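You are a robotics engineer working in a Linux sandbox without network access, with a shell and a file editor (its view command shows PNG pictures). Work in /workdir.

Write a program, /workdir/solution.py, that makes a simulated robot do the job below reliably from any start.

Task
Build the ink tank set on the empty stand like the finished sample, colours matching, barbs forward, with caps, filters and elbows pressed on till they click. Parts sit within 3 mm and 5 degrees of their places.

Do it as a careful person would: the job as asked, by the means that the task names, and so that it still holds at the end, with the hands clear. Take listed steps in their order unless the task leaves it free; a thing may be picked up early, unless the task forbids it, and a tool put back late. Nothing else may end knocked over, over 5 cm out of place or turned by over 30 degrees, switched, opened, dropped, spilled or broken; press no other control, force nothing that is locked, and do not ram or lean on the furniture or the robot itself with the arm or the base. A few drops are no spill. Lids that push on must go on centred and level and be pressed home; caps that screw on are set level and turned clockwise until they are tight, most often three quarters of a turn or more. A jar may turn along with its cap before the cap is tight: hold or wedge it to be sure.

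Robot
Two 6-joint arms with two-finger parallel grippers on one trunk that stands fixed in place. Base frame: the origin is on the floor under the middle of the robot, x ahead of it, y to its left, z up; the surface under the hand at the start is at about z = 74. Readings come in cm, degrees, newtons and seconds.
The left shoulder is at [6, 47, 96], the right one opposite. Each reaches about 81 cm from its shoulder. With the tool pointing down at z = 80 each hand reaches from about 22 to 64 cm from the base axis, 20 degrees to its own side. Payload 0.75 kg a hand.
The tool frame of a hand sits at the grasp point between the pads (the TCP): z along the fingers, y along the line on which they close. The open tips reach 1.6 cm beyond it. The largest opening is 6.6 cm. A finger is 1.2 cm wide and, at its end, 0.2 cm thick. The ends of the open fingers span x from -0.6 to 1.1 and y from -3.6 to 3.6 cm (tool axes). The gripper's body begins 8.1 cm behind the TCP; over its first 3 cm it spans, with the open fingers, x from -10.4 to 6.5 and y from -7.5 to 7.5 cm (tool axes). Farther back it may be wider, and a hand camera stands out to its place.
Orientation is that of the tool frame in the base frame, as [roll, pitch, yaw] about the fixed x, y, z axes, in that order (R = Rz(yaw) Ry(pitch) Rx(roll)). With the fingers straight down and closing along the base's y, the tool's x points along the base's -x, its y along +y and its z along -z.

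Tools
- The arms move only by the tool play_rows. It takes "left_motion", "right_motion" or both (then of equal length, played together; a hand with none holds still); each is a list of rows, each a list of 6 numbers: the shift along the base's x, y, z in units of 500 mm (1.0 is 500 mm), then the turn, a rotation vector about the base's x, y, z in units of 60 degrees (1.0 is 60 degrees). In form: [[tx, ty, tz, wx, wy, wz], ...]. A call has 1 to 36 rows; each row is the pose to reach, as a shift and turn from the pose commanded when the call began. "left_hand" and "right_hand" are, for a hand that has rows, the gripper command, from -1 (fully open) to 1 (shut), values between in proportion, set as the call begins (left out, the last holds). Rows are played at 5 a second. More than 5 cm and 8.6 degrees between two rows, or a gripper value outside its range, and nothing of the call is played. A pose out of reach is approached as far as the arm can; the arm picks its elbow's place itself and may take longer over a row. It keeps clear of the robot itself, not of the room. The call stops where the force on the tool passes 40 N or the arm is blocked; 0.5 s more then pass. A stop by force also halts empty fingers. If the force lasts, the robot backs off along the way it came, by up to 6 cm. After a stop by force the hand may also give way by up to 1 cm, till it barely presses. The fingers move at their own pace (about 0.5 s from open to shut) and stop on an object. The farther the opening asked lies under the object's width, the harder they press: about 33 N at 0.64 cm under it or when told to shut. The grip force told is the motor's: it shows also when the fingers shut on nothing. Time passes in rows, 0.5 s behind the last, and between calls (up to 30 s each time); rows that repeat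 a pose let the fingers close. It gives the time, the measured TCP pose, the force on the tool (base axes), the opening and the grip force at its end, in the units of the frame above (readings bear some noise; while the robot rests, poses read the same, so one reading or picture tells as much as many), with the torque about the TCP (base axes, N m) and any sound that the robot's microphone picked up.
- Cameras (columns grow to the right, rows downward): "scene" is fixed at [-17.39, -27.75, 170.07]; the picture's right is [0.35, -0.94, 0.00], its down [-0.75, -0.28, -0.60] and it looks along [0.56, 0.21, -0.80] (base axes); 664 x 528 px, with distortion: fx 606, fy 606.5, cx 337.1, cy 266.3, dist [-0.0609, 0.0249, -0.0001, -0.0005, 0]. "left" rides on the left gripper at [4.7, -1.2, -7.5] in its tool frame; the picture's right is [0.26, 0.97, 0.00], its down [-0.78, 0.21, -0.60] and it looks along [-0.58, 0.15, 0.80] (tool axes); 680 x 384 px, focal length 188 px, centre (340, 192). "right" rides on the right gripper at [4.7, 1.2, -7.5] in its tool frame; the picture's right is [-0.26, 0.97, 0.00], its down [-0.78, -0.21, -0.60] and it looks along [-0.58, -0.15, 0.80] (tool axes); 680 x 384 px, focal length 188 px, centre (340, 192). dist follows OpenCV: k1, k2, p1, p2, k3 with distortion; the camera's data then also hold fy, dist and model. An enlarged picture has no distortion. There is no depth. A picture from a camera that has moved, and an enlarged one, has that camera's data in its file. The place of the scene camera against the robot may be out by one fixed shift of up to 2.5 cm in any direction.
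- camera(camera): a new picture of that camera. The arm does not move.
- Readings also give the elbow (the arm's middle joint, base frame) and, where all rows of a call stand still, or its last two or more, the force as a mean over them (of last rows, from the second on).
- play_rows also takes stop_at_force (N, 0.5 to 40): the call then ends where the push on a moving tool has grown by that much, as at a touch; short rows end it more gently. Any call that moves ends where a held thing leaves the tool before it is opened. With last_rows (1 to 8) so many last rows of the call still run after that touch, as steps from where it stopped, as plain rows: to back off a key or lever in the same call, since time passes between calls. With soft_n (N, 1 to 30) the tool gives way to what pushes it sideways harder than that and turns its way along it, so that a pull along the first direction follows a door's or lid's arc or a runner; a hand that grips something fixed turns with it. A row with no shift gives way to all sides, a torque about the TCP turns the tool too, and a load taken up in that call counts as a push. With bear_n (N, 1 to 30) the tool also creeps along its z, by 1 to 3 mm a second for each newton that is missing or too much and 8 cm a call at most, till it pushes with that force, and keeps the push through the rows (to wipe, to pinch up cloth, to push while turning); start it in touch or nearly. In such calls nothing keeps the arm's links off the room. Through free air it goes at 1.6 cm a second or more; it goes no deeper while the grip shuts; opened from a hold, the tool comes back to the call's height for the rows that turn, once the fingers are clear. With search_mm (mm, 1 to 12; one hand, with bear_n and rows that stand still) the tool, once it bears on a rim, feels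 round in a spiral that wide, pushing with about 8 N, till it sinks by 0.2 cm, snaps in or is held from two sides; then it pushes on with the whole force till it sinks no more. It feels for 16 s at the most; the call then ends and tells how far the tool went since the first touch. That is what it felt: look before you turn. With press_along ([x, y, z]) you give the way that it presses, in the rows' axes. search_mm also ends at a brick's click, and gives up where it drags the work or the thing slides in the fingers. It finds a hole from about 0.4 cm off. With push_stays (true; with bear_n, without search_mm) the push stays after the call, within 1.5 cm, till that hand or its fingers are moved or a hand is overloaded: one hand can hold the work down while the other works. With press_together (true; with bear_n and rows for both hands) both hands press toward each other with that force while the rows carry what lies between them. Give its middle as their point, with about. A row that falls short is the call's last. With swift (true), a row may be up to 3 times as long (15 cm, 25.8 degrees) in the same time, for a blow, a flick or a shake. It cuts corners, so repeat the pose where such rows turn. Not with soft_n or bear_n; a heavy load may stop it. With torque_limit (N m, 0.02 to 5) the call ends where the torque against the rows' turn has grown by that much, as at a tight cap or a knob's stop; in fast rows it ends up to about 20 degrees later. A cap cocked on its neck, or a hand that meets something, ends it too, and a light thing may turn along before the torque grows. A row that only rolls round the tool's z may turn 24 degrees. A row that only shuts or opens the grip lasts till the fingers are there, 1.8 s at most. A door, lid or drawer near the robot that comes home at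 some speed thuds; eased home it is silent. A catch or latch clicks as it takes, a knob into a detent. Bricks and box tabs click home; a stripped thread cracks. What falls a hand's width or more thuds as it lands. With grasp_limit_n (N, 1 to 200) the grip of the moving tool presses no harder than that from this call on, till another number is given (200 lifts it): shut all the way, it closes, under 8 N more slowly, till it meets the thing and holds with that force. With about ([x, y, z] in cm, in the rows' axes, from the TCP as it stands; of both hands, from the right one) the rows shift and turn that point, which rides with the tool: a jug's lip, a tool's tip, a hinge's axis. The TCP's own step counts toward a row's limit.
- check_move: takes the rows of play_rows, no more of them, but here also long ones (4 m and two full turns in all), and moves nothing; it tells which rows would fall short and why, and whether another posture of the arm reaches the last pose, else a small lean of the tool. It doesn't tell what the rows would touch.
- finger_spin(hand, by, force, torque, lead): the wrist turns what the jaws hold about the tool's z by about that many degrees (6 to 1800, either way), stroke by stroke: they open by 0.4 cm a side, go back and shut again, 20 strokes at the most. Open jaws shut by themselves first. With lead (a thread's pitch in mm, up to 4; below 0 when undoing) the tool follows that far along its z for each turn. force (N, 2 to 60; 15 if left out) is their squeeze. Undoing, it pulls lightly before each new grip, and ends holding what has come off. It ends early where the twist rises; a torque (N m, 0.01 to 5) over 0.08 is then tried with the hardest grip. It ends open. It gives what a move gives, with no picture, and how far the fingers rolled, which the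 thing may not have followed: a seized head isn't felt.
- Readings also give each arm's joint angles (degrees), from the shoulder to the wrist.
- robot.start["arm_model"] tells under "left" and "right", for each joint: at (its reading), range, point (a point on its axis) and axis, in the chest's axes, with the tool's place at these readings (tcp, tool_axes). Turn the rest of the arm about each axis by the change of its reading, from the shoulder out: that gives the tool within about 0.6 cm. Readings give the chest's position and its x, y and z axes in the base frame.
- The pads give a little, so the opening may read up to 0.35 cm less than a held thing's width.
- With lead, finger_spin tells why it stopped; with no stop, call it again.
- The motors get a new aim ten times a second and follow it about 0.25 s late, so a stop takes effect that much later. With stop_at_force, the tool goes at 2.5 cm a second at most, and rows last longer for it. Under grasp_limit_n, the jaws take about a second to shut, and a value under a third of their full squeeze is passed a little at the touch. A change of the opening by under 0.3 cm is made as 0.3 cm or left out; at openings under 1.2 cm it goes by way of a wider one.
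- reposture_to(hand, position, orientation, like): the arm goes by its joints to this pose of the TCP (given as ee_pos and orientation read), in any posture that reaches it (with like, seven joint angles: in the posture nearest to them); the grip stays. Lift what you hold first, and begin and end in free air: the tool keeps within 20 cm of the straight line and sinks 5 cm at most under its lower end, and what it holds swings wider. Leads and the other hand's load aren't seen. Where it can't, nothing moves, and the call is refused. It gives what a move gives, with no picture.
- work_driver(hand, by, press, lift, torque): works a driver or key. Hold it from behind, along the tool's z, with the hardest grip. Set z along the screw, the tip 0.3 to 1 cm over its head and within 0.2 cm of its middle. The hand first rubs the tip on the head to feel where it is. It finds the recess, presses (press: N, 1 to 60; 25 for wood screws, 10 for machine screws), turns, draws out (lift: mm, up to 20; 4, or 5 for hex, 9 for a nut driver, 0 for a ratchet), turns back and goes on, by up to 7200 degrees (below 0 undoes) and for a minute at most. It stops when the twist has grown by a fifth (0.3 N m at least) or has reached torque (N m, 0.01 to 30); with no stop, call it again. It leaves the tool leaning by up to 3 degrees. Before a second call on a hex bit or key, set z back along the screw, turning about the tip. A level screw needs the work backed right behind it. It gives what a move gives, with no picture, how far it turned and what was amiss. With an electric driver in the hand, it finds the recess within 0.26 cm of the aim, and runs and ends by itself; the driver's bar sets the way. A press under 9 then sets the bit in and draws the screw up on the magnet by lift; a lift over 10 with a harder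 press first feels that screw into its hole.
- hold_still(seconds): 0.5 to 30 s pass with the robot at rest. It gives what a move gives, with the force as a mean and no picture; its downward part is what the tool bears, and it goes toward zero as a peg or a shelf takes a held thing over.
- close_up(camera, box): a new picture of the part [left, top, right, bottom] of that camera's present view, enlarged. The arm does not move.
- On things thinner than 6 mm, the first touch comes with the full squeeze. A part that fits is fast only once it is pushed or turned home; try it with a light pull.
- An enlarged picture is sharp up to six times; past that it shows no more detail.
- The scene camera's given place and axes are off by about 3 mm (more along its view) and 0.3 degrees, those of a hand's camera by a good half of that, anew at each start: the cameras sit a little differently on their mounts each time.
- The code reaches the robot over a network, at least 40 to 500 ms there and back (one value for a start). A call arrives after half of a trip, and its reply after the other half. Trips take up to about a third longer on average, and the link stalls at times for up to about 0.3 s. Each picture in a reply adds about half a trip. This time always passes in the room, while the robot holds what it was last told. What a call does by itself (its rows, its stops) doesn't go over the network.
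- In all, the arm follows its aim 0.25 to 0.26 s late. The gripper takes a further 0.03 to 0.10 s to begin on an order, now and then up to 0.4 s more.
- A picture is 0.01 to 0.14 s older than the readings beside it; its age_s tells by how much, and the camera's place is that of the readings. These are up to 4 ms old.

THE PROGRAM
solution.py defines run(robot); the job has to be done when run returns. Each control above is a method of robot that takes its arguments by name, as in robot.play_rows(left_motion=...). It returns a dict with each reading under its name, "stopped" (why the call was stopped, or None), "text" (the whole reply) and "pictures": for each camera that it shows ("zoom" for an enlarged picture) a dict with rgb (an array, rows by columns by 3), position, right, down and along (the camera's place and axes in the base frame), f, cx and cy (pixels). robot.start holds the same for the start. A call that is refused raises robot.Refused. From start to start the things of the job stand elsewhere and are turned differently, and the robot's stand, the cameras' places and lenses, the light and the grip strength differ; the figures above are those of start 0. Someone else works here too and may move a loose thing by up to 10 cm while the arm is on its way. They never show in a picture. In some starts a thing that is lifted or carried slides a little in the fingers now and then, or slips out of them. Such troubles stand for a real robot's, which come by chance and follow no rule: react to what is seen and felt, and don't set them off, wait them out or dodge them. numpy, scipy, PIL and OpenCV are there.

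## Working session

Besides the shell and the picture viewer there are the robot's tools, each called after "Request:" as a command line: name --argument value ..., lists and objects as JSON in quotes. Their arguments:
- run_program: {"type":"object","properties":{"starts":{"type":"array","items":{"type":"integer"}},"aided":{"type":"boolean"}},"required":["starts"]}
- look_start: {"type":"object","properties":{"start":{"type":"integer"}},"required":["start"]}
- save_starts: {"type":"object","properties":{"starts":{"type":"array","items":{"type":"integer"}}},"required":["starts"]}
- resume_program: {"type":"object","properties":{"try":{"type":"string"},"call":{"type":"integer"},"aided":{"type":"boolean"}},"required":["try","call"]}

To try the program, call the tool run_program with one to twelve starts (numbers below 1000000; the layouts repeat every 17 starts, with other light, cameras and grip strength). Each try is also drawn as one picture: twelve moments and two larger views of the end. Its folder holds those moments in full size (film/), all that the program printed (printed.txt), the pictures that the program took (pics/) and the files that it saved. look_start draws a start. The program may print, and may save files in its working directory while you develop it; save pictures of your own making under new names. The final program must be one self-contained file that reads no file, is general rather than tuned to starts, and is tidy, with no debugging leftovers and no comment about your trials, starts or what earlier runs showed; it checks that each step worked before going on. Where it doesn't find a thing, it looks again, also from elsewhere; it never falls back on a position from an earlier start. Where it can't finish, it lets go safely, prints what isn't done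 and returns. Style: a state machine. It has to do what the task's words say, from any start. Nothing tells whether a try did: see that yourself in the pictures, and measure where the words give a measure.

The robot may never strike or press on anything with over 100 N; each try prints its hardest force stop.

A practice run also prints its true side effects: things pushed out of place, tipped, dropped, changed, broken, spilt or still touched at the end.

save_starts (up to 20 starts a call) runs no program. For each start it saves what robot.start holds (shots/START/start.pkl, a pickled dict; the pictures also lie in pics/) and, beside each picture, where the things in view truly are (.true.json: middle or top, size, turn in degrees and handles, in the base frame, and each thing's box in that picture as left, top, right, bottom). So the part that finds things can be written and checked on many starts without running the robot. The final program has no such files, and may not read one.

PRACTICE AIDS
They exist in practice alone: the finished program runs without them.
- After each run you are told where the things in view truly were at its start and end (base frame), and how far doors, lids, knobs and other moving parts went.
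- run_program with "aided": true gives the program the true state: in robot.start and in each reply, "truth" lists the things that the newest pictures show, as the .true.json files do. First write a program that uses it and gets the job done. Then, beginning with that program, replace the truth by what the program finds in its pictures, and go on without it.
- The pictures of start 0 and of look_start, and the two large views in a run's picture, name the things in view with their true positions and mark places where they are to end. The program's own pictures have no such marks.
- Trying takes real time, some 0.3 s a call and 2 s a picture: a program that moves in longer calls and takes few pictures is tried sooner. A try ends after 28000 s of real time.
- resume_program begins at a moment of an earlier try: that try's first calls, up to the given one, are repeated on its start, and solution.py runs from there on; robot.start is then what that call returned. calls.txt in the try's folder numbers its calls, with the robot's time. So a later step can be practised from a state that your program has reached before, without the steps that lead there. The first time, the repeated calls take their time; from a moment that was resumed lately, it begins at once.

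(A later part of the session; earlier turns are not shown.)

```bash
cd /workdir && ls -la . src runs && cat src/a_base.py src/b_kin.py src/c_shape.py
```

```text
.:
total 120
drwxr-xr-x  8 agent agent  4096 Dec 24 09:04 .
drwxr-xr-x 22 root  root   4096 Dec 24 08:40 ..
-rw-r--r--  1 agent agent  3573 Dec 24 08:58 dv.py
-rw-r--r--  1 agent agent  1048 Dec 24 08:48 e2.py
-rw-r--r--  1 agent agent  3528 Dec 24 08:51 e3.py
-rw-r--r--  1 agent agent  1489 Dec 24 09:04 e4.py
-rw-r--r--  1 agent agent 22120 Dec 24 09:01 lib.py
-rw-r--r--  1 agent agent   615 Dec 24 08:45 mont.py
drwxr-xr-x  2 agent agent  4096 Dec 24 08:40 pics
drwxr-xr-x 10 agent agent  4096 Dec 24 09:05 runs
-rw-r--r--  1 agent agent  3485 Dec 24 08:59 shapecal.py
drwxr-xr-x 19 agent agent  4096 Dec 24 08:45 shots
-rw-r--r--  1 agent agent  7172 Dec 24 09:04 solution.py
drwxr-xr-x  2 agent agent  4096 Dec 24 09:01 src
drwxr-xr-x  3 agent agent  4096 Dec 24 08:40 start0
-rw-r--r--  1 agent agent   721 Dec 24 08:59 t1.py
-rw-r--r--  1 agent agent   823 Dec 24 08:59 t2.py
-rw-r--r--  1 agent agent  2138 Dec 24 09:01 t3.py
-rw-r--r--  1 agent agent  1802 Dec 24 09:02 t4.py
-rw-r--r--  1 agent agent  2212 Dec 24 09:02 t4b.py
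-rw-r--r--  1 agent agent  1498 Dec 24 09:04 t5.py
drwxr-xr-x  2 agent agent  4096 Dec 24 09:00 tmp
-rw-r--r--  1 agent agent  2040 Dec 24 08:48 xlib.py

runs:
total 40
drwxr-xr-x 10 agent agent 4096 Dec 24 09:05 .
drwxr-xr-x  8 agent agent 4096 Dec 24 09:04 ..
drwxr-xr-x  3 agent agent 4096 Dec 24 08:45 002_start10
drwxr-xr-x  4 agent agent 4096 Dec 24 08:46 003_start0
drwxr-xr-x  4 agent agent 4096 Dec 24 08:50 004_start0
drwxr-xr-x  4 agent agent 4096 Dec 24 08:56 005_start0
drwxr-xr-x  4 agent agent 4096 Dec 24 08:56 005_start15
drwxr-xr-x  4 agent agent 4096 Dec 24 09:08 007_start0
drwxr-xr-x  4 agent agent 4096 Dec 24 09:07 007_start3
drwxr-xr-x  4 agent agent 4096 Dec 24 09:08 007_start5

src:
total 40
drwxr-xr-x 2 agent agent 4096 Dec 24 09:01 .
drwxr-xr-x 8 agent agent 4096 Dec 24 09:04 ..
-rw-r--r-- 1 agent agent 1697 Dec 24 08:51 a_base.py
-rw-r--r-- 1 agent agent 1946 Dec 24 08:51 b_kin.py
-rw-r--r-- 1 agent agent 5946 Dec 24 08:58 c_shape.py
-rw-r--r-- 1 agent agent 3491 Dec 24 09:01 d_models.py
-rw-r--r-- 1 agent agent 9040 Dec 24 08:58 e_view.py
import itertools

import cv2
import numpy as np
from scipy.spatial import ConvexHull
from scipy.spatial.transform import Rotation

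# ----------------------------------------------------------------------------
# Poses. Lengths are in cm; a pose is a 4 x 4 matrix.
# ----------------------------------------------------------------------------

DEG = np.pi / 180
EX, EY, EZ = np.eye(3)
norm = np.linalg.norm


def unit(v):
    return v / np.maximum(norm(v, axis=-1, keepdims=True), 1e-12)


def pose(rotation=None, position=(0, 0, 0)):
    T = np.eye(4)
    if rotation is not None:
        T[:3, :3] = rotation
    T[:3, 3] = position
    return T


def shift(x=0.0, y=0.0, z=0.0):
    return pose(position=(x, y, z))


def turn(axis, degrees):
    """Turn about the axis 'x', 'y' or 'z'."""
    i, j = {"x": (1, 2), "y": (2, 0), "z": (0, 1)}[axis]
    T = np.eye(4)
    T[i, i] = T[j, j] = np.cos(degrees * DEG)
    T[j, i] = np.sin(degrees * DEG)
    T[i, j] = -T[j, i]
    return T


def inv(T):
    return pose(T[:3, :3].T, -T[:3, :3].T @ T[:3, 3])


def apply(T, points):
    return np.asarray(points, float) @ T[:3, :3].T + T[:3, 3]


def nudged(T, step):
    """T shifted by step[:3] and turned about its own origin by step[3:]."""
    return pose(cv2.Rodrigues(np.array(step[3:], float))[0] @ T[:3, :3], T[:3, 3] + step[:3])


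def step_between(A, B):
    """The step for which nudged(A, step) is B."""
    return np.r_[B[:3, 3] - A[:3, 3], Rotation.from_matrix(B[:3, :3] @ A[:3, :3].T).as_rotvec()]


def heading(v):
    return np.arctan2(v[1], v[0]) / DEG


def wrap(degrees):
    return (degrees + 180) % 360 - 180


def tilt_of(T):
    return np.arccos(np.clip(T[2, 2], -1, 1)) / DEG


# ----------------------------------------------------------------------------
# Kinematics of one arm: waist, shoulder, elbow, forearm roll, wrist, hand roll.
# ----------------------------------------------------------------------------

UPPER_ARM, FOREARM, HAND_LENGTH = np.hypot(30, 6), 30.0, 20.0
CRANK = np.arctan2(6, 30)
JOINT_LOW = np.array([-175, -104, 2, -175, -105, -175]) * DEG
JOINT_HIGH = np.array([175, 70, 178, 175, 126, 175]) * DEG


def chain(shoulder, q):
    """Tool pose, and a point on each joint's axis and its direction, at joint angles q."""
    a = q / DEG
    waist = pose(position=shoulder) @ turn("z", a[0])
    elbow = waist @ turn("y", a[1]) @ shift(6, 0, 30)
    fore = elbow @ turn("y", a[2]) @ shift(z=FOREARM)
    wrist = fore @ turn("z", a[3])
    tool = wrist @ turn("y", a[4]) @ turn("z", a[5]) @ shift(z=HAND_LENGTH)
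    frames = ((waist, 2), (waist, 1), (elbow, 1), (fore, 2), (wrist, 1), (tool, 2))
    return tool, np.array([F[:3, 3] for F, _ in frames]), np.array([F[:3, k] for F, k in frames])


def jacobian(shoulder, q):
    tool, points, axes = chain(shoulder, q)
    return np.vstack([np.cross(axes, tool[:3, 3] - points).T, axes.T])


def joints_for(shoulder, T):
    """Joint angles (elbow up, wrist bent down) for a tool pose; None if it is too far."""
    w = T[:3, 3] - HAND_LENGTH * T[:3, 2] - shoulder
    cosine = (w @ w - UPPER_ARM ** 2 - FOREARM ** 2) / (2 * UPPER_ARM * FOREARM)
    if abs(cosine) > 1:
        return None
    bend = np.arccos(cosine)
    waist = np.arctan2(w[1], w[0])
    upper = (np.arctan2(np.hypot(w[0], w[1]), w[2])
             - np.arctan2(FOREARM * np.sin(bend), UPPER_ARM + FOREARM * cosine))
    M = (turn("z", waist / DEG) @ turn("y", (upper + bend) / DEG))[:3, :3].T @ T[:3, :3]
    return np.array([waist, upper - CRANK, bend + CRANK, np.arctan2(M[1, 2], M[0, 2]),
                     np.arccos(np.clip(M[2, 2], -1, 1)), np.arctan2(M[2, 1], -M[2, 0])])


# ----------------------------------------------------------------------------
# Shapes: points on the edges that a camera can see, and convex solids.
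# ----------------------------------------------------------------------------

def corners(low, high):
    return np.array(list(itertools.product(*zip(low, high))), float)


class Shape:
    def __init__(self, spacing=0.25):
        self.spacing = spacing
        self.sharp = np.zeros((0, 6))    # point, direction
        self.curved = np.zeros((0, 12))  # axis point, axis, radius, slope, side, outward
        self.solids = []                 # planes (normal, offset) of each convex solid
        self.vertices = np.zeros((0, 3))

    def _along(self, length):
        count = max(1, int(length / self.spacing + 0.537))
        return ((np.arange(count) + 0.5) / count)[:, None]

    def solid(self, points):
        planes = np.unique(np.round(ConvexHull(points).equations, 5), axis=0)
        self.solids.append(planes)
        self.vertices = np.vstack([self.vertices, points])
        self.low, self.high = self.vertices.min(0), self.vertices.max(0)
        self.middle = (self.low + self.high) / 2
        self.radius = norm(self.vertices - self.middle, axis=1).max()
        return self

    def block(self, low, high):
        return self.solid(corners(low, high))

    def line(self, a, b):
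        a, b = np.array(a, float), np.array(b, float)
        points = a + self._along(norm(b - a)) * (b - a)
        self.sharp = np.vstack([self.sharp, np.c_[points, np.tile(unit(b - a), (len(points), 1))]])

    def frame(self, low, high):
        """The edges of a box, or of a rectangle if the box is flat."""
        for a, b in itertools.combinations(np.unique(corners(low, high), axis=0), 2):
            if np.count_nonzero(a != b) == 1:
                self.line(a, b)

    def ring(self, T, radius, height):
        angle = 2 * np.pi * self._along(max(2 * np.pi * radius, 14 * self.spacing))
        c, s = np.cos(angle), np.sin(angle)
        points = apply(T, np.c_[radius * c, radius * s, height + 0 * c])
        self.sharp = np.vstack([self.sharp, np.c_[points, np.c_[-s, c, 0 * c] @ T[:3, :3].T]])

    def flanks(self, a, b, ra, rb, outward=(0, 0, 0)):
        """The two outlines of a cone; with outward, only those on that quarter of it."""
        for t, side in itertools.product(self._along(norm(b - a))[:, 0], (-1, 1)):
            row = np.r_[a + t * (b - a), unit(b - a), ra + t * (rb - ra), (rb - ra) / norm(b - a), side, outward]
            self.curved = np.vstack([self.curved, row])

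    def turned(self, T, profile):
        """A round body about the z axis of T, from its (radius, height) profile."""
        angle = np.arange(16) * np.pi / 8
        circle = np.c_[np.cos(angle), np.sin(angle), 0 * angle]
        for radius, height in profile:
            self.ring(T, radius, height)
        for (ra, ha), (rb, hb) in zip(profile, profile[1:]):
            self.flanks(apply(T, ha * EZ), apply(T, hb * EZ), ra, rb)
        return self.solid(np.vstack([apply(T, r * circle + h * EZ) for r, h in profile]))

    def rounded_box(self, low, high, radius):
        inner = corners(np.add(low, radius), np.subtract(high, radius))
        sides = np.sign(inner - inner.mean(0))
        for i, j in itertools.combinations(range(8), 2):
            if np.count_nonzero(sides[i] != sides[j]) == 1:
                self.flanks(inner[i], inner[j], radius, radius, unit(sides[i] + sides[j]))
        return self.solid(np.vstack([inner + radius * sides * axis for axis in np.eye(3)]))

    def include(self, other, T):
        """Add another shape at pose T."""
        for name in ("sharp", "curved"):
            rows = getattr(other, name).copy()
            rows[:, :3] = apply(T, rows[:, :3])
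            for k in range(3, rows.shape[1], 6):
                rows[:, k:k + 3] = rows[:, k:k + 3] @ T[:3, :3].T
            setattr(self, name, np.vstack([getattr(self, name), rows]))
        self.solid(apply(T, other.vertices))
        self.solids[-1:] = [planes @ inv(T) for planes in other.solids]
        return self

    def hides(self, points, eye, grow=-0.004):
        """Which of the points cannot be seen from eye."""
        hidden = np.zeros(len(points), bool)
        for planes in self.solids:
            at_point = points @ planes[:, :3].T + planes[:, 3] - grow
            rate = planes[:, :3] @ eye + planes[:, 3] - grow - at_point
            cross = -at_point / np.where(rate == 0, 1e-12, rate)
            enter = np.where(rate < 0, cross, 0).max(1, initial=0)
            leave = np.where(rate >= 0, cross, 1).min(1, initial=1)
            hidden |= enter < leave
        return hidden

    def distance(self, points):
        """A lower bound of each point's distance; negative inside."""
        return np.min([(points @ planes[:, :3].T + planes[:, 3]).max(1) for planes in self.solids], axis=0)

    def outline(self, eye):
        """Points and directions of all edges as seen from eye, and which of them show."""
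        centre, axis, outward = self.curved[:, :3], self.curved[:, 3:6], self.curved[:, 9:]
        radius, slope, side = (self.curved[:, k:k + 1] for k in (6, 7, 8))
        height = ((eye - centre) * axis).sum(1, keepdims=True)
        across = eye - centre - height * axis
        cosine = (radius + slope * height) / np.maximum(norm(across, axis=1, keepdims=True), 1e-9)
        sine = side * np.sqrt(np.maximum(1 - cosine ** 2, 0))
        normal = cosine * unit(across) + sine * np.cross(axis, unit(across))
        real = (abs(cosine[:, 0]) < 0.97) & (((normal * outward).sum(1) > 0.707) | ~outward.any(1))
        points = np.vstack([self.sharp[:, :3], centre + radius * normal])
        directions = np.vstack([self.sharp[:, 3:], unit(axis + slope * normal)])
        shows = np.r_[np.ones(len(self.sharp), bool), real]
        shows[shows] = ~self.hides(points[shows], eye)
        return points, directions, shows
```

```bash
cd /workdir && cat src/d_models.py src/e_view.py
```

```text
# ----------------------------------------------------------------------------
# The things of the job. Each has its origin under its middle (the stand: under
# the middle of its row of pockets), z up, and its front toward -x.
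# ----------------------------------------------------------------------------

COLOURS = ("black", "blue", "red", "yellow")
SLOT_Y = dict(zip(COLOURS, (6.0, 2.0, -2.0, -6.0)))


def stand_shape(W=8.145, D=2.95, F=5.75, L=1.1, H=2.55, px=2.65, py=1.85, floor=0.42, pegx=4.425, pr=0.245, ph=0.81, lw=1.65, l0=0.13, l1=1.03):
    s = Shape(0.25)
    s.block((-F, -W, 0), (-D, W, L)).block((-D, -W, 0), (D, W, floor))
    s.block((-D, -W, 0), (-px, W, H)).block((px, -W, 0), (D, W, H))
    walls = [-W] + [y + d for y in sorted(SLOT_Y.values()) for d in (-py, py)] + [W]
    for a, b in zip(walls[::2], walls[1::2]):
        s.block((-D, a, 0), (D, b, H))
    section = [(-F, 0), (-F, L), (-D, L), (-D, H), (D, H), (D, 0)]
    for (x, z), (x2, z2) in zip(section, section[1:] + section[:1]):
        s.line((x, -W, z), (x, W, z))
        for y in (-W, W):
            s.line((x, y, z), (x2, y, z2))
    for y in SLOT_Y.values():
        s.frame((-px, y - py, floor), (px, y + py, H))
        s.frame((-F, y - lw, l0), (-F, y + lw, l1))
        s.include(Shape(0.12).turned(shift(-pegx, y), [(pr, L), (pr, L + ph)]), pose())
    return s


def tank_shape(X=2.6, Y=1.8, H=8.1, r=0.22, nx=1.35, vx=1.46, nr=0.487, vr=0.278, top=9.6, vtop=9.6, i0=0.18, i1=7.03, ix=2.47, iy=1.66):
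    s = Shape(0.25).rounded_box((-X, -Y, 0), (X, Y, H), r)
    for side in (-1, 1):
        s.frame((-ix, side * Y, i0), (ix, side * Y, i1))
        s.frame((side * X, -iy, i0), (side * X, iy, i1))
    s.include(Shape(0.1).turned(shift(-nx), [(nr, H), (nr, top)]), pose())
    return s.include(Shape(0.1).turned(shift(vx), [(vr, H), (vr, vtop)]), pose())


def plate_shape(X=2.8, Y=8.05, H=0.75, nx=1.35, vx=1.46, nr=0.59, vr=0.39, hx=0.39, hy=1.12, top=2.25, r=0.25):
    s = Shape(0.25).block((-X, -Y, 0), (X, Y, H))
    s.frame((-X, -Y, 0), (X, Y, H))
    for y in SLOT_Y.values():
        s.ring(shift(-nx, y), nr, H)
        s.ring(shift(vx, y), vr, H)
    return s.include(Shape(0.12).rounded_box((-hx, -hy, H - r), (hx, hy, top), r), pose())


def cap_shape(R=0.8, h=1.45, r=0.55, H=1.7):
    return Shape(0.08).turned(pose(), [(R, 0), (R, h), (r, H)])


def filter_shape(r0=0.6, h0=1.0, R=0.85, h1=1.9, h3=2.04, n0=0.21, nr=0.176, H=2.62):
    s = Shape(0.08).turned(pose(), [(r0, 0), (r0, h0)])
    s.turned(pose(), [(R, h0), (R, h1)])
    return s.turned(pose(), [(n0, h3), (nr, H)])


def elbow_shape(R=0.65, h=0.9, c=0.64, c0=0.8, H=2.0, r=0.18, bz=1.4, br=0.24, b1=1.25, b2=1.75, r1=0.3, r2=0.175):
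    s = Shape(0.08).turned(pose(), [(R, 0), (R, h)])
    s.rounded_box((-c, -c, c0), (c, c, H), r)
    barb = shift(z=bz) @ turn("y", -90)
    return s.turned(barb, [(br, c), (br, b1)]).turned(barb, [(r1, b1), (r2, b2)])


def finger_shape(x0=-0.145, x1=0.855, t=0.171, a0=-0.365, a1=0.194, inner=0.105, outer=0.443, y0=-0.015, b1=0.199):
    """The finger on the +y side, in the tool frame, with the gripper shut."""
    s = Shape(0.1)
    tip = np.array([(x0, y0, 1.6), (x1, y0, 1.6), (x1, y0 + t, 1.6), (x0, y0 + t, 1.6)])
    rise = np.array([(a0, inner, -1), (a1, inner, -1), (b1, outer, -1), (a0, outer, -1)])
    for k in range(4):
        s.line(tip[k], tip[k - 1])
        s.line(tip[k], tip[k] + 4.0 * rise[k])
    return s.solid(np.vstack([tip, tip + 7.5 * rise]))


# ----------------------------------------------------------------------------
# Pictures, and fitting a shape's edges to them. Poses are in the camera frame.
# ----------------------------------------------------------------------------

BINS = 8


class View:
    """A picture with its lens. axes turns the picture's own frame into the camera's."""

    def __init__(self, rgb, f, centre, axes=np.eye(3)):
        self.rgb = np.asarray(rgb, np.float32)
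        self.f, self.centre, self.axes = f, np.array(centre, float), axes
        self.size = np.array(self.rgb.shape[1::-1])
        self._maps = None

    def pixels(self, points):
        local = points @ self.axes
        return local[..., :2] / np.maximum(local[..., 2:], 1e-3) * self.f + self.centre

    def rays(self, pixels):
        flat = (np.asarray(pixels, float) - self.centre) / self.f
        return unit(np.concatenate([flat, np.ones_like(flat[..., :1])], -1)) @ self.axes.T

    def contains(self, pixels, border=2):
        return ((pixels > border) & (pixels < self.size - 1 - border)).all(-1)

    def colours(self, pixels):
        grid = np.asarray(pixels, np.float32).reshape(len(pixels), -1, 2)
        values = cv2.remap(self.rgb, grid, None, cv2.INTER_LINEAR, borderMode=cv2.BORDER_REPLICATE)
        return values.reshape(*np.shape(pixels)[:-1], 3)

    def aimed(self, point, per_cm, half):
        """A square picture that looks straight at point and shows half cm around it."""
        f, size = per_cm * norm(point), int(2 * half * per_cm) | 1
        along = unit(point)
        right = unit(np.cross(EY, along))
        out = View(np.zeros((size, size, 3)), f, (size // 2, size // 2), np.c_[right, np.cross(along, right), along])
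        source = self.pixels(out.rays(np.stack(np.meshgrid(np.arange(size), np.arange(size)), -1)))
        shrink = self.f / f / max(along @ self.axes[:, 2], 0.3)
        smooth = cv2.GaussianBlur(self.rgb, (0, 0), 0.42 * shrink) if shrink > 1.3 else self.rgb
        out.rgb = View(smooth, self.f, self.centre).colours(source)
        return out

    def edge_maps(self):
        """For each of BINS directions, how clearly (0 to 1) an edge runs that way near each pixel."""
        if self._maps is None:
            smooth = cv2.GaussianBlur(self.rgb, (0, 0), 0.7)
            gx, gy = cv2.Sobel(smooth, -1, 1, 0) / 8, cv2.Sobel(smooth, -1, 0, 1) / 8
            xx, yy, xy = (gx * gx).mean(2), (gy * gy).mean(2), (gx * gy).mean(2)
            strength = np.sqrt(xx + yy)
            crest = strength - cv2.morphologyEx(strength, cv2.MORPH_OPEN, np.ones((7, 7)))
            clear = crest ** 2 / (crest ** 2 + (1.0 + 0.012 * smooth.mean(2)) ** 2)
            clear *= np.minimum(strength / (cv2.dilate(strength, None) + 1e-6) + 0.15, 1) ** 3
            angle = 0.5 * np.arctan2(2 * xy, xx - yy)
            maps = [clear * np.cos(angle - np.float32(k * np.pi / BINS)) ** 8 for k in range(BINS)]
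            self._maps = [cv2.GaussianBlur(cv2.dilate(m, None), (0, 0), 0.7) for m in maps]
        return self._maps


def edges_in_sight(shape, T, screens=()):
    """Edge points and directions of a shape at T that no screen (shape, pose, margin) hides."""
    points, directions, shows = shape.outline(inv(T)[:3, 3])
    points, directions = apply(T, points[shows]), directions[shows] @ T[:3, :3].T
    keep = unscreened(points, screens) & (points[:, 2] > 0.5)
    return points[keep], directions[keep]


def unscreened(points, screens):
    keep = np.ones(len(points), bool)
    for shape, T, margin in screens:
        middle, back = apply(T, shape.middle), inv(T)
        near = keep & (norm(np.cross(unit(points), middle), axis=1) < shape.radius + 2 * margin)
        if near.any():
            keep[near] = ~shape.hides(apply(back, points[near]), back[:3, 3], margin)
    return keep


def across(view, points, directions):
    """Pixels of edge points, unit normals of the edges there, and pixels per cm along them."""
    pixels = view.pixels(points)
    run = (view.pixels(points + 0.01 * directions) - pixels) / 0.01
    return pixels, unit(run[:, ::-1] * (1, -1)), norm(run, axis=1)


def slide(view, shape, T, reach, screens=()):
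    """Slide the shape's outline up to reach pixels over an aimed view: best score and pose."""
    points, directions = edges_in_sight(shape, T, screens)
    stride = 1 + len(points) // 260
    pixels, normals, _ = across(view, points[::stride], directions[::stride])
    keep = view.contains(pixels, reach + 1)
    if keep.sum() < 20:
        return 0.0, T
    maps = view.edge_maps()
    bins = np.round(np.arctan2(normals[:, 1], normals[:, 0]) / np.pi * BINS).astype(int) % BINS
    total = np.zeros((2 * reach + 1, 2 * reach + 1), np.float32)
    for (u, v), k in zip(np.round(pixels[keep]).astype(int), bins[keep]):
        total += maps[k][v - reach:v + reach + 1, u - reach:u + reach + 1]
    _, best, _, place = cv2.minMaxLoc(total)
    swing = np.cross(view.rays(view.centre), view.rays(view.centre + place - reach))
    return best / len(pixels), nudged(pose(), np.r_[0, 0, 0, swing]) @ T


def edge_candidates(view, pixels, normals, reach, most=4):
    """Along each normal: offsets in pixels of the strongest edges, and their clearness (0 to 1)."""
    steps = np.arange(-reach - 3, reach + 4)
    line = pixels[:, None] + steps[:, None] * normals[:, None]
    side = (normals[:, ::-1] * (1, -1))[:, None]
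    profile = sum(view.colours(line + k * side) for k in (-2, -1, 0, 1, 2)) / 5
    slope = (2 * (profile[:, 3:-1] - profile[:, 1:-3]) + 0.5 * (profile[:, 4:] - profile[:, :-4])) / 6
    strength = np.sqrt((slope ** 2).mean(2))
    before, here, after = strength[:, :-2], strength[:, 1:-1], strength[:, 2:]
    peak = (here > before) & (here >= after) & view.contains(line[:, 3:-3])
    offset = steps[3:-3] + 0.5 * (after - before) / np.maximum(2 * here - before - after, 1e-6) * peak
    crest = (strength - cv2.morphologyEx(strength, cv2.MORPH_OPEN, np.ones((1, 9))))[:, 1:-1] * peak
    clear = crest ** 2 / (crest ** 2 + (0.8 + 0.01 * profile[:, 3:-3].mean(2)) ** 2)
    best = np.argsort(-crest, axis=1)[:, :most]
    return tuple(np.take_along_axis(a, best, 1) for a in (offset, clear, crest))


def pixel_rates(view, points, normals, origin):
    """How far each edge point moves along its normal for a step of the shape's pose."""
    local = points @ view.axes
    lean = (normals * local[:, :2]).sum(1) / local[:, 2]
    rate = (np.c_[normals, -lean] * view.f / local[:, 2:]) @ view.axes.T
    return np.c_[rate, np.cross(points - origin, rate)]


class Fit:
    """Pose T of a shape whose edges best match the views, given a prior pose and covariance.

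    score is the share of the edge points in sight that found an edge, count their number,
    and information what the pictures alone tell about a step of T.
    """

    def __init__(self, views, shape, start, prior, covariance, screens=(), slack=0.15):
        self.T, self.score, self.count, self.information = start, 0.0, 0, np.zeros((6, 6))
        firmness = np.linalg.inv(covariance)
        for share in (1.0, 0.5, 0.2, 0.0):
            points, directions = edges_in_sight(shape, self.T, screens)
            found = [self._match(view, points, directions, share * slack) for view in views]
            found = [f for f in found if f]
            if not found:
                self.score = 0.0
                return
            rates, offsets, clear, crest, spread = (np.concatenate(a) for a in zip(*found))
            appeal = clear * np.sqrt(crest / (crest.max(1, keepdims=True) + 1e-6))
            pull, step = step_between(self.T, prior), np.zeros(6)
            for narrowing in (1.0, 1.0, 0.8, 0.65, 0.5, 0.5):
                sigma = np.maximum(spread * narrowing, 0.7)[:, None]
                miss = offsets - (rates @ step)[:, None]
                vote = appeal * np.exp(-0.5 * (miss / sigma) ** 2)
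                vote *= 0.15 / sigma ** 2 / (vote.sum(1, keepdims=True) + 0.25)
                self.information = rates.T @ (rates * vote.sum(1, keepdims=True))
                weight = firmness * (0.7 / sigma.mean())
                step = np.linalg.solve(self.information + weight, rates.T @ (vote * offsets).sum(1) + weight @ pull)
            self.T = nudged(self.T, step)
            self.count = len(rates)
            self.score = (np.sqrt(clear) * np.exp(-0.5 * (miss / 1.3) ** 2)).max(1).mean()
        away = step_between(prior, self.T)
        self.surprise = np.sqrt(away @ firmness @ away)

    def _match(self, view, points, directions, slack):
        pixels, normals, run = across(view, points, directions)
        per_cm = view.f / (points @ view.axes[:, 2])
        keep = view.contains(pixels, 4) & (run > 0.25 * per_cm)
        if keep.sum() < 12:
            return None
        spread = np.maximum(slack * per_cm[keep], 1.2)
        reach = int(min(2.2 * np.median(spread), 40)) + 3
        return (pixel_rates(view, points[keep], normals[keep], self.T[:3, 3]),
                *edge_candidates(view, pixels[keep], normals[keep], reach), spread)
```

```bash
cd /workdir && cat dv.py xlib.py shapecal.py mont.py; cat t4b.py; cat e4.py
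```

```text
"""dev helpers (offline)"""
import json,cv2,numpy as np,pickle,glob
from scipy.spatial.transform import Rotation as Rot
from mont import mont
np.set_printoptions(precision=3,suppress=True,linewidth=170)
def load(f):
    f=f.replace('.png','').replace('.json','')
    p=json.load(open(f+'.json'))
    for k in ('position','right','down','along'): p[k]=np.array(p[k],float)
    p['rgb']=cv2.imread(f+'.png')[:,:,::-1].copy()
    return p
def Kd(p): return np.array([[p['f'],0,p['cx']],[0,p.get('fy',p['f']),p['cy']],[0,0,1.]]),np.array(p.get('dist',[0,0,0,0,0]),float)
def Rc(p): return np.stack([p['right'],p['down'],p['along']],1)
def ray(p,u,v):
    K,d=Kd(p); x=cv2.undistortPoints(np.array([[[u,v]]],float),K,d)[0,0]
    r=Rc(p)@np.array([x[0],x[1],1]); return r/np.linalg.norm(r)
def onz(p,u,v,z):
    r=ray(p,u,v); return p['position']+r*(z-p['position'][2])/r[2]
def proj(p,X):
    K,d=Kd(p); Xc=(np.atleast_2d(X)-p['position'])@Rc(p)
    return cv2.projectPoints(Xc.astype(float),np.zeros(3),np.zeros(3),K,d)[0][:,0]
def above(p,u,v,X):
    r=ray(p,u,v); t=((X-p['position'])[:2]@r[:2])/(r[:2]@r[:2]); return p['position']+t*r
SH={'left':np.array([6,47,96.]),'right':np.array([6,-47,96.])}
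SG={'left':np.array([-1,1,1,-1,1,-1]),'right':np.ones(6)}
def rpose(r,h):
    T=np.eye(4); T[:3,:3]=Rot.from_euler('xyz',r[h+'_orientation'],degrees=True).as_matrix(); T[:3,3]=r[h+'_ee_pos']; return T
def rq(r,h): return np.radians(np.delete(r[h+'_joint angles'],2)*SG[h])
def pics(run):
    """[(tag,hand,picture,last reading)]"""
    log=pickle.load(open(run+'/log.pkl','rb')); fs=[f for f in sorted(glob.glob(run+'/pics/*.png'),key=lambda f:int(f.split('/')[-1].split('_')[0])) if '/000_' not in f]; out=[]; k=0
    for n,kw,r in log:
        if 'left_ee_pos' in r: last=r
        if n in('camera','close_up'):
            p=load(fs[k]); p['file']=fs[k]; k+=1; out.append((kw['tag'],kw['camera'],p,dict(last,truth=r.get('truth'))))
    return out
def plot(panels,out,cols=3,w=520,h=260):
    ims=[]
    C=[(200,0,0),(0,0,220),(0,150,0),(0,150,200),(150,0,150),(90,90,90)]
    for title,series in panels:
        im=np.full((h,w,3),255,np.uint8); S=[np.asarray(s,float) for s in series]; S=[np.c_[np.arange(len(s)),s] if s.ndim==1 else s for s in S]
        a=np.vstack(S).min(0); b=np.vstack(S).max(0)+1e-9
        for k,s in enumerate(S):
            P=((s-a)/(b-a)*[w-30,-(h-45)]+[15,h-12]).astype(np.int32)
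            if not title.startswith('.'): cv2.polylines(im,[P],False,C[k%6],1,cv2.LINE_AA)
            for p in P: cv2.circle(im,tuple(map(int,p)),2,C[k%6],-1)
        cv2.putText(im,f'{title} x[{a[0]:.2f},{b[0]:.2f}] y[{a[1]:.2f},{b[1]:.2f}]',(5,16),0,0.5,(0,0,0),1,cv2.LINE_AA); cv2.rectangle(im,(0,0),(w-1,h-1),(0,0,0)); ims.append(im)
    mont(ims,out,cols)
def campose(p):
    T=np.eye(4); U,_,V=np.linalg.svd(Rc(p)); T[:3,:3]=U@V; T[:3,3]=p['position']; return T
def mkview(p):
    import lib; return lib.View(p['rgb'],p['f'],(p['cx']-0.5,p['cy']-0.5))
def draw(view,items,screens=(),scale=1,text='',gain=1.0):
    import lib
    im=np.clip(255*(view.rgb[:,:,::-1]/255)**0.7*gain,0,255).astype(np.uint8).copy()
    if scale!=1: im=cv2.resize(im,None,fx=scale,fy=scale,interpolation=cv2.INTER_CUBIC)
    for k,(sh,T) in enumerate(items):
        P,_=lib.edges_in_sight(sh,T,screens)
        for u,v in (view.pixels(P)+.5)*scale-.5:
            u=int(round(u));v=int(round(v))
            if 0<=u<im.shape[1] and 0<=v<im.shape[0]: im[v,u]=[(0,255,0),(255,0,255),(0,255,255)][k%3]
    cv2.putText(im,text,(4,16),0,0.55,(0,255,255),1,cv2.LINE_AA)
    return im
import numpy as np, pickle, time, os
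from scipy.spatial.transform import Rotation as Rot
np.set_printoptions(precision=3,suppress=True,linewidth=170)
def down(yaw,pitch=0,roll=0):
    return (Rot.from_euler('z',yaw,degrees=True)*Rot.from_euler('xyz',[180,0,180],degrees=True)*Rot.from_euler('YX',[pitch,roll],degrees=True)).as_matrix()
class X:
    def __init__(s,robot):
        s.robot=robot; s.r=robot.start; s.log=[('start',{}, s.strip(robot.start))]; s.n=0
    def strip(s,r):
        q={k:v for k,v in r.items() if k!='pictures'}
        q['pictures']={c:{k:v for k,v in p.items() if k!='rgb'} for c,p in r.get('pictures',{}).items()}
        return q
    def call(s,name,tag=None,**kw):
        r=getattr(s.robot,name)(**kw); s.n+=1
        if 'left_ee_pos' in r: s.r=r
        s.log.append((name,dict(kw,tag=tag),s.strip(r))); return r
    def pose(s,h): return np.array(s.r[h+'_ee_pos']),Rot.from_euler('xyz',s.r[h+'_orientation'],degrees=True).as_matrix()
    def rel(s,h,d,w=(0,0,0),n=None,hold=0,tag=None,**kw):
        d=np.array(d,float);w=np.array(w,float)
        n=n or int(max(1,np.ceil(np.linalg.norm(d)/3),np.ceil(np.linalg.norm(w)/7)))
        rows=[list(np.r_[d/50,w/60]*k/n) for k in range(1,n+1)]; rows+=[rows[-1]]*hold
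        r=s.call('play_rows',tag,**{h+'_motion':rows},**kw)
        if r['stopped']: print('STOPPED',r['stopped'])
        return r
    def go(s,h,p,R,**kw):
        p0,R0=s.pose(h)
        return s.rel(h,np.array(p)-p0,Rot.from_matrix(R@R0.T).as_rotvec(degrees=True),**kw)
    def grip(s,h,g,**kw): return s.call('play_rows',**{h+'_motion':[[0]*6],h+'_hand':g},**kw)
    def pic(s,c,tag=None): return s.call('camera',tag,camera=c)['pictures'][c]
    def zoom(s,c,u,v,w,hh,tag=None): return s.call('close_up',tag,camera=c,box=[int(u-w/2),int(v-hh/2),int(u+w/2),int(v+hh/2)])['pictures']['zoom']
    def save(s): pickle.dump(s.log,open('log.pkl','wb'))
def proj(p,X):
    d=np.array(X,float)-p['position']; z=d@p['along']
    return p['cx']+p['f']*(d@p['right'])/z, p['cy']+p['f']*(d@p['down'])/z
from dv import *; from lib import *
import inspect
def defaults(f): return {k:v.default for k,v in inspect.signature(f).parameters.items() if v.default is not inspect._empty}
def calib(obs,theta,free,iters=5,slack=0.08,sig=0.2,minscore=0.3):
    """obs: dict(T,prior,cov,parts=[(view,builder(theta)->shape,screens)])"""
    theta=dict(theta); th0=np.array([theta[k] for k in free]); n=len(free)
    for it in range(iters):
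        H=np.eye(n)/sig**2; g=(th0-[theta[k] for k in free])/sig**2; back=[]; cache={}; rs=[]
        for o in obs:
            A=np.zeros((6+n,6+n)); b=np.zeros(6+n); T=o['T']; eye=inv(T)[:3,3]; sc=[]
            for view,build,screens in o['parts']:
                if build not in cache: cache[build]=[build(**theta)]+[build(**dict(theta,**{k:theta[k]+1e-5})) for k in free]
                S=cache[build]; P,D,sh=S[0].outline(eye); P=apply(T,P); D=D@T[:3,:3].T
                px,N,run=across(view,P,D); per=view.f/P[:,2]
                k=sh&unscreened(P,screens)&view.contains(px,4)&(run>0.25*per)
                if k.sum()<10: continue
                s=np.maximum(slack*per[k]*0.6**it,0.8)[:,None]
                off,clear,crest=edge_candidates(view,px[k],N[k],int(2.5*np.median(s))+3)
                J=[pixel_rates(view,P[k],N[k],T[:3,3])]
                for S2 in S[1:]:
                    S2.solids=[]; P2=S2.outline(eye)[0]
                    J.append((((view.pixels(apply(T,P2[k]))-px[k])*N[k]).sum(1)/1e-5)[:,None] if len(P2)==len(P) else np.zeros((k.sum(),1)))
                J=np.hstack(J); v=clear*np.sqrt(crest/(crest.max(1,keepdims=True)+1e-6))*np.exp(-.5*(off/s)**2); sc.append(v.max(1)); v*=0.15/s**2/(v.sum(1,keepdims=True)+.25)
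                A+=J.T@(J*v.sum(1,keepdims=True)); b+=J.T@(v*off).sum(1)
            o['score']=np.concatenate(sc).mean() if sc else 0
            F=np.linalg.inv(o['cov']); A[:6,:6]+=F; b[:6]+=F@step_between(T,o['prior'])
            Ai=np.linalg.inv(A[:6,:6]); back.append((Ai,A[:6,6:],b[:6]))
            if o['score']>minscore: H+=A[6:,6:]-A[6:,:6]@Ai@A[:6,6:]; g+=b[6:]-A[6:,:6]@Ai@b[:6]
        d=np.linalg.solve(H,g)
        for k,x in zip(free,d): theta[k]+=x
        for o,(Ai,B,b) in zip(obs,back): o['T']=nudged(o['T'],Ai@(b-B@d))
    print('scores',np.round([o['score'] for o in obs],2))
    print(', '.join(f'{k}={theta[k]:.3f}({e:.3f})' for k,e in zip(free,np.sqrt(np.diag(np.linalg.inv(H))))))
    return theta
def pair(gap):
    def build(**th):
        f=finger_shape(**th); return Shape().include(f,shift(y=gap/2)).include(f,shift(y=-gap/2)@np.diag([1.,-1,1,1]))
    return build
def camcov(T,s,a):
    A=np.eye(6); p=T[:3,3]; A[:3,3:]=-np.array([[0,-p[2],p[1]],[p[2],0,-p[0]],[-p[1],p[0],0]])
    return A@np.diag([s*s]*3+[(a*DEG)**2]*3)@A.T
def fscreen(p,r,h):
    f=finger_shape(); f.block((-1.8,0.5,-9),(3.0,2.6,-4.2)); g=r[h+'_finger_gap']
    return [(Shape().include(f,shift(y=g/2)).include(f,shift(y=-g/2)@np.diag([1.,-1,1,1])),inv(campose(p))@rpose(r,h),0.2)]
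def search(view,sh,T,scr,per,reach,rots=(-4,-2,0,2,4),scales=(0.96,1,1.04),cov=None,slack=0.2,n=3):
    c=apply(T,sh.middle); a=view.aimed(c,per,sh.radius*1.3+reach); res=[]
    for ro in rots:
        for s in scales:
            T1=shift(*(c*(s-1)))@nudged(pose(),np.r_[0,0,0,unit(c)*ro*DEG])@T
            res.append(slide(a,sh,T1,int(reach*per),scr))
    res.sort(key=lambda r:-r[0])
    return max((Fit([view],sh,T1,T,camcov(T,1.5,4) if cov is None else cov,scr,slack) for s,T1 in res[:n]),key=lambda f:f.score)
import sys,cv2,numpy as np
def mont(files,out,cols=2,scale=1.0):
    ims=[cv2.imread(f) if isinstance(f,str) else f for f in files]
    h=max(i.shape[0] for i in ims); w=max(i.shape[1] for i in ims)
    rows=(len(ims)+cols-1)//cols
    M=np.zeros((rows*h,cols*w,3),np.uint8)
    for k,i in enumerate(ims):
        M[k//cols*h:k//cols*h+i.shape[0],k%cols*w:k%cols*w+i.shape[1]]=i
    if scale!=1: M=cv2.resize(M,None,fx=scale,fy=scale,interpolation=cv2.INTER_AREA if scale<1 else cv2.INTER_CUBIC)
    cv2.imwrite(out,M)
if __name__=='__main__':
    mont(sys.argv[4:],sys.argv[1],int(sys.argv[2]),float(sys.argv[3]))
exec(open('t4.py').read().split('PL=[]')[0])
def feats(o):
    q=o['q']; J=jacobian(SH[o['h']],q); T,P,A=chain(SH[o['h']],q); Z=np.zeros(3); R=T[:3,:3]
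    F={}
    F['comp']=J*o['g']*DEG*1.0
    F['gain']=J*(q-[0,.3,1.3,0,1.3,0])*0.03
    F['sin']=np.c_[J*np.sin(q),J*np.cos(q)]*DEG
    F['sin2']=np.c_[J*np.sin(2*q),J*np.cos(2*q)]*DEG*.5
    F['base']=np.array([np.r_[e,Z]*.5 for e in np.eye(3)]+[np.r_[np.cross(e,T[:3,3]-P[0]),e]*DEG for e in (EX,EY)]).T
    F['len']=np.array([np.r_[unit(P[2]-P[1]),Z],np.r_[unit(P[4]-P[2]),Z]]).T*.5
    F['tool']=np.block([[R*.3,0*R],[0*R,R*DEG]])
    tau=J.T@np.r_[np.array(o['r'][o['h']+'_wrist_force'])/100,o['r'][o['h']+'_ft_torque']]
    F['fric']=J*tau*DEG*.5
    return F
PL=[]
for run,S0 in [('runs/005_start15',[45.2,-2.7,74,0]),('runs/005_start0',[56,-1.9,74,0])]:
    obs=[o for o in O if o['run']==run and o['score']>0.62]
    for o in obs: o['g']=grav(o['h'],o['q']); o['M']=shift(*MC[run,o['h']])@inv(o['tool'])@o['cam']; o['seen']=inv(o['T'])@inv(o['M']); o['F']=feats(o)
    for names in [[],['comp'],['gain'],['sin'],['sin2'],['base'],['len'],['tool'],['fric'],['comp','gain'],['comp','base','tool','len'],list(obs[0]['F'])]:
        G=[np.hstack([np.zeros((6,0))]+[o['F'][k] for k in names]) for o in obs]; n=6+G[0].shape[1]; x=np.r_[S0,np.zeros(2*n)]
        sg=np.array([.05,.05,.05,.15*DEG,.15*DEG,.15*DEG])
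        for it in range(6):
            S=shift(*x[:3])@turn('z',x[3]); H=np.diag(np.r_[0,0,1/.09,0,np.ones(2*n)]); g=-H@np.r_[0,0,x[2]-74,0,x[4:]]; R=[]
            for o,f in zip(obs,G):
                k=4 if o['h']=='left' else 4+n; p=x[k:k+n]; q=o['q']+p[:6]*4*DEG
                T=nudged(chain(SH[o['h']],q)[0]@inv(chain(SH[o['h']],o['q'])[0])@o['tool'],f@p[6:])
                r=step_between(T,S@o['seen']); J=np.zeros((6,len(x))); J[:,k:k+6]=jacobian(SH[o['h']],q)*4*DEG; J[:,k+6:k+n]=f; J[:3,:3]=-np.eye(3); J[:,3]=-np.r_[np.cross(EZ,T[:3,3]-x[:3]),EZ]*DEG
                J/=sg[:,None]; H+=J.T@J; g+=J.T@(r/sg); R.append(r/[1,1,1,DEG,DEG,DEG])
            x+=np.linalg.solve(H,g)
        R=np.array(R); print(names,x[:4],'rms',np.sqrt((R**2).mean(0)))
        if names in(['comp'],['gain']): print('    ',x[4:4+n],'\n    ',x[4+n:])
SH={'left':np.array([6,47,96.]),'right':np.array([6,-47,96.])}
def tool(p,yaw,lean): return shift(*p)@turn('z',yaw)@turn('y',180-lean)
def run(robot):
    x=X(robot); rng=np.random.default_rng(1)
    C={h:pose(down(0),x.pose(h)[0]) for h in SH}
    def play(Q,tag):
        kw={}
        for h in Q:
            Ts=[chain(SH[h],q)[0] for q in Q[h]]
            kw[h+'_motion']=[list(step_between(C[h],T)/np.repeat([50,60*DEG],3)) for T in Ts]; C[h]=Ts[-1]
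        x.call('play_rows',(tag,{h:Q[h][-1] for h in Q}),**kw)
    def qc(h): return joints_for(SH[h],C[h])
    try:
        for k,(p,yaw,lean) in enumerate([((48,13,94),40,15),((34,30,88),30,10)]):
            G={'left':joints_for(SH['left'],tool(p,-yaw,lean)),'right':joints_for(SH['right'],tool(np.array(p)*[1.1,-1,1],yaw,lean+20))}
            play({h:np.linspace(qc(h),G[h],15)[1:] for h in SH},'go')
            for i in range(24):
                n=[2,4,8][i%3]; hold=[0,2][i//3%2]
                d=rng.uniform(1.5,2.5,6)*(-1)**i*DEG*[1,1,-1,1,1,1]
                play({h:list(np.linspace(qc(h),G[h]+d,n+1)[1:])+[G[h]+d]*hold for h in SH},f'big{k}_{n}_{hold}')
            B=np.array([1,2.6,1.8,1,1,1])*DEG
            for i in range(24):
                d=rng.uniform(-.2,.2,6)*DEG
                prof=[[1,1,0,0],[1,1,.5,.25,.1,0,0]][i//12]
                play({h:[G[h]+d-B*s for s in prof] for h in SH},f'fine{k}_{i//12}')
            x.call('hold_still',('hold',{h:qc(h) for h in SH}),seconds=10)
    finally: x.save()
```

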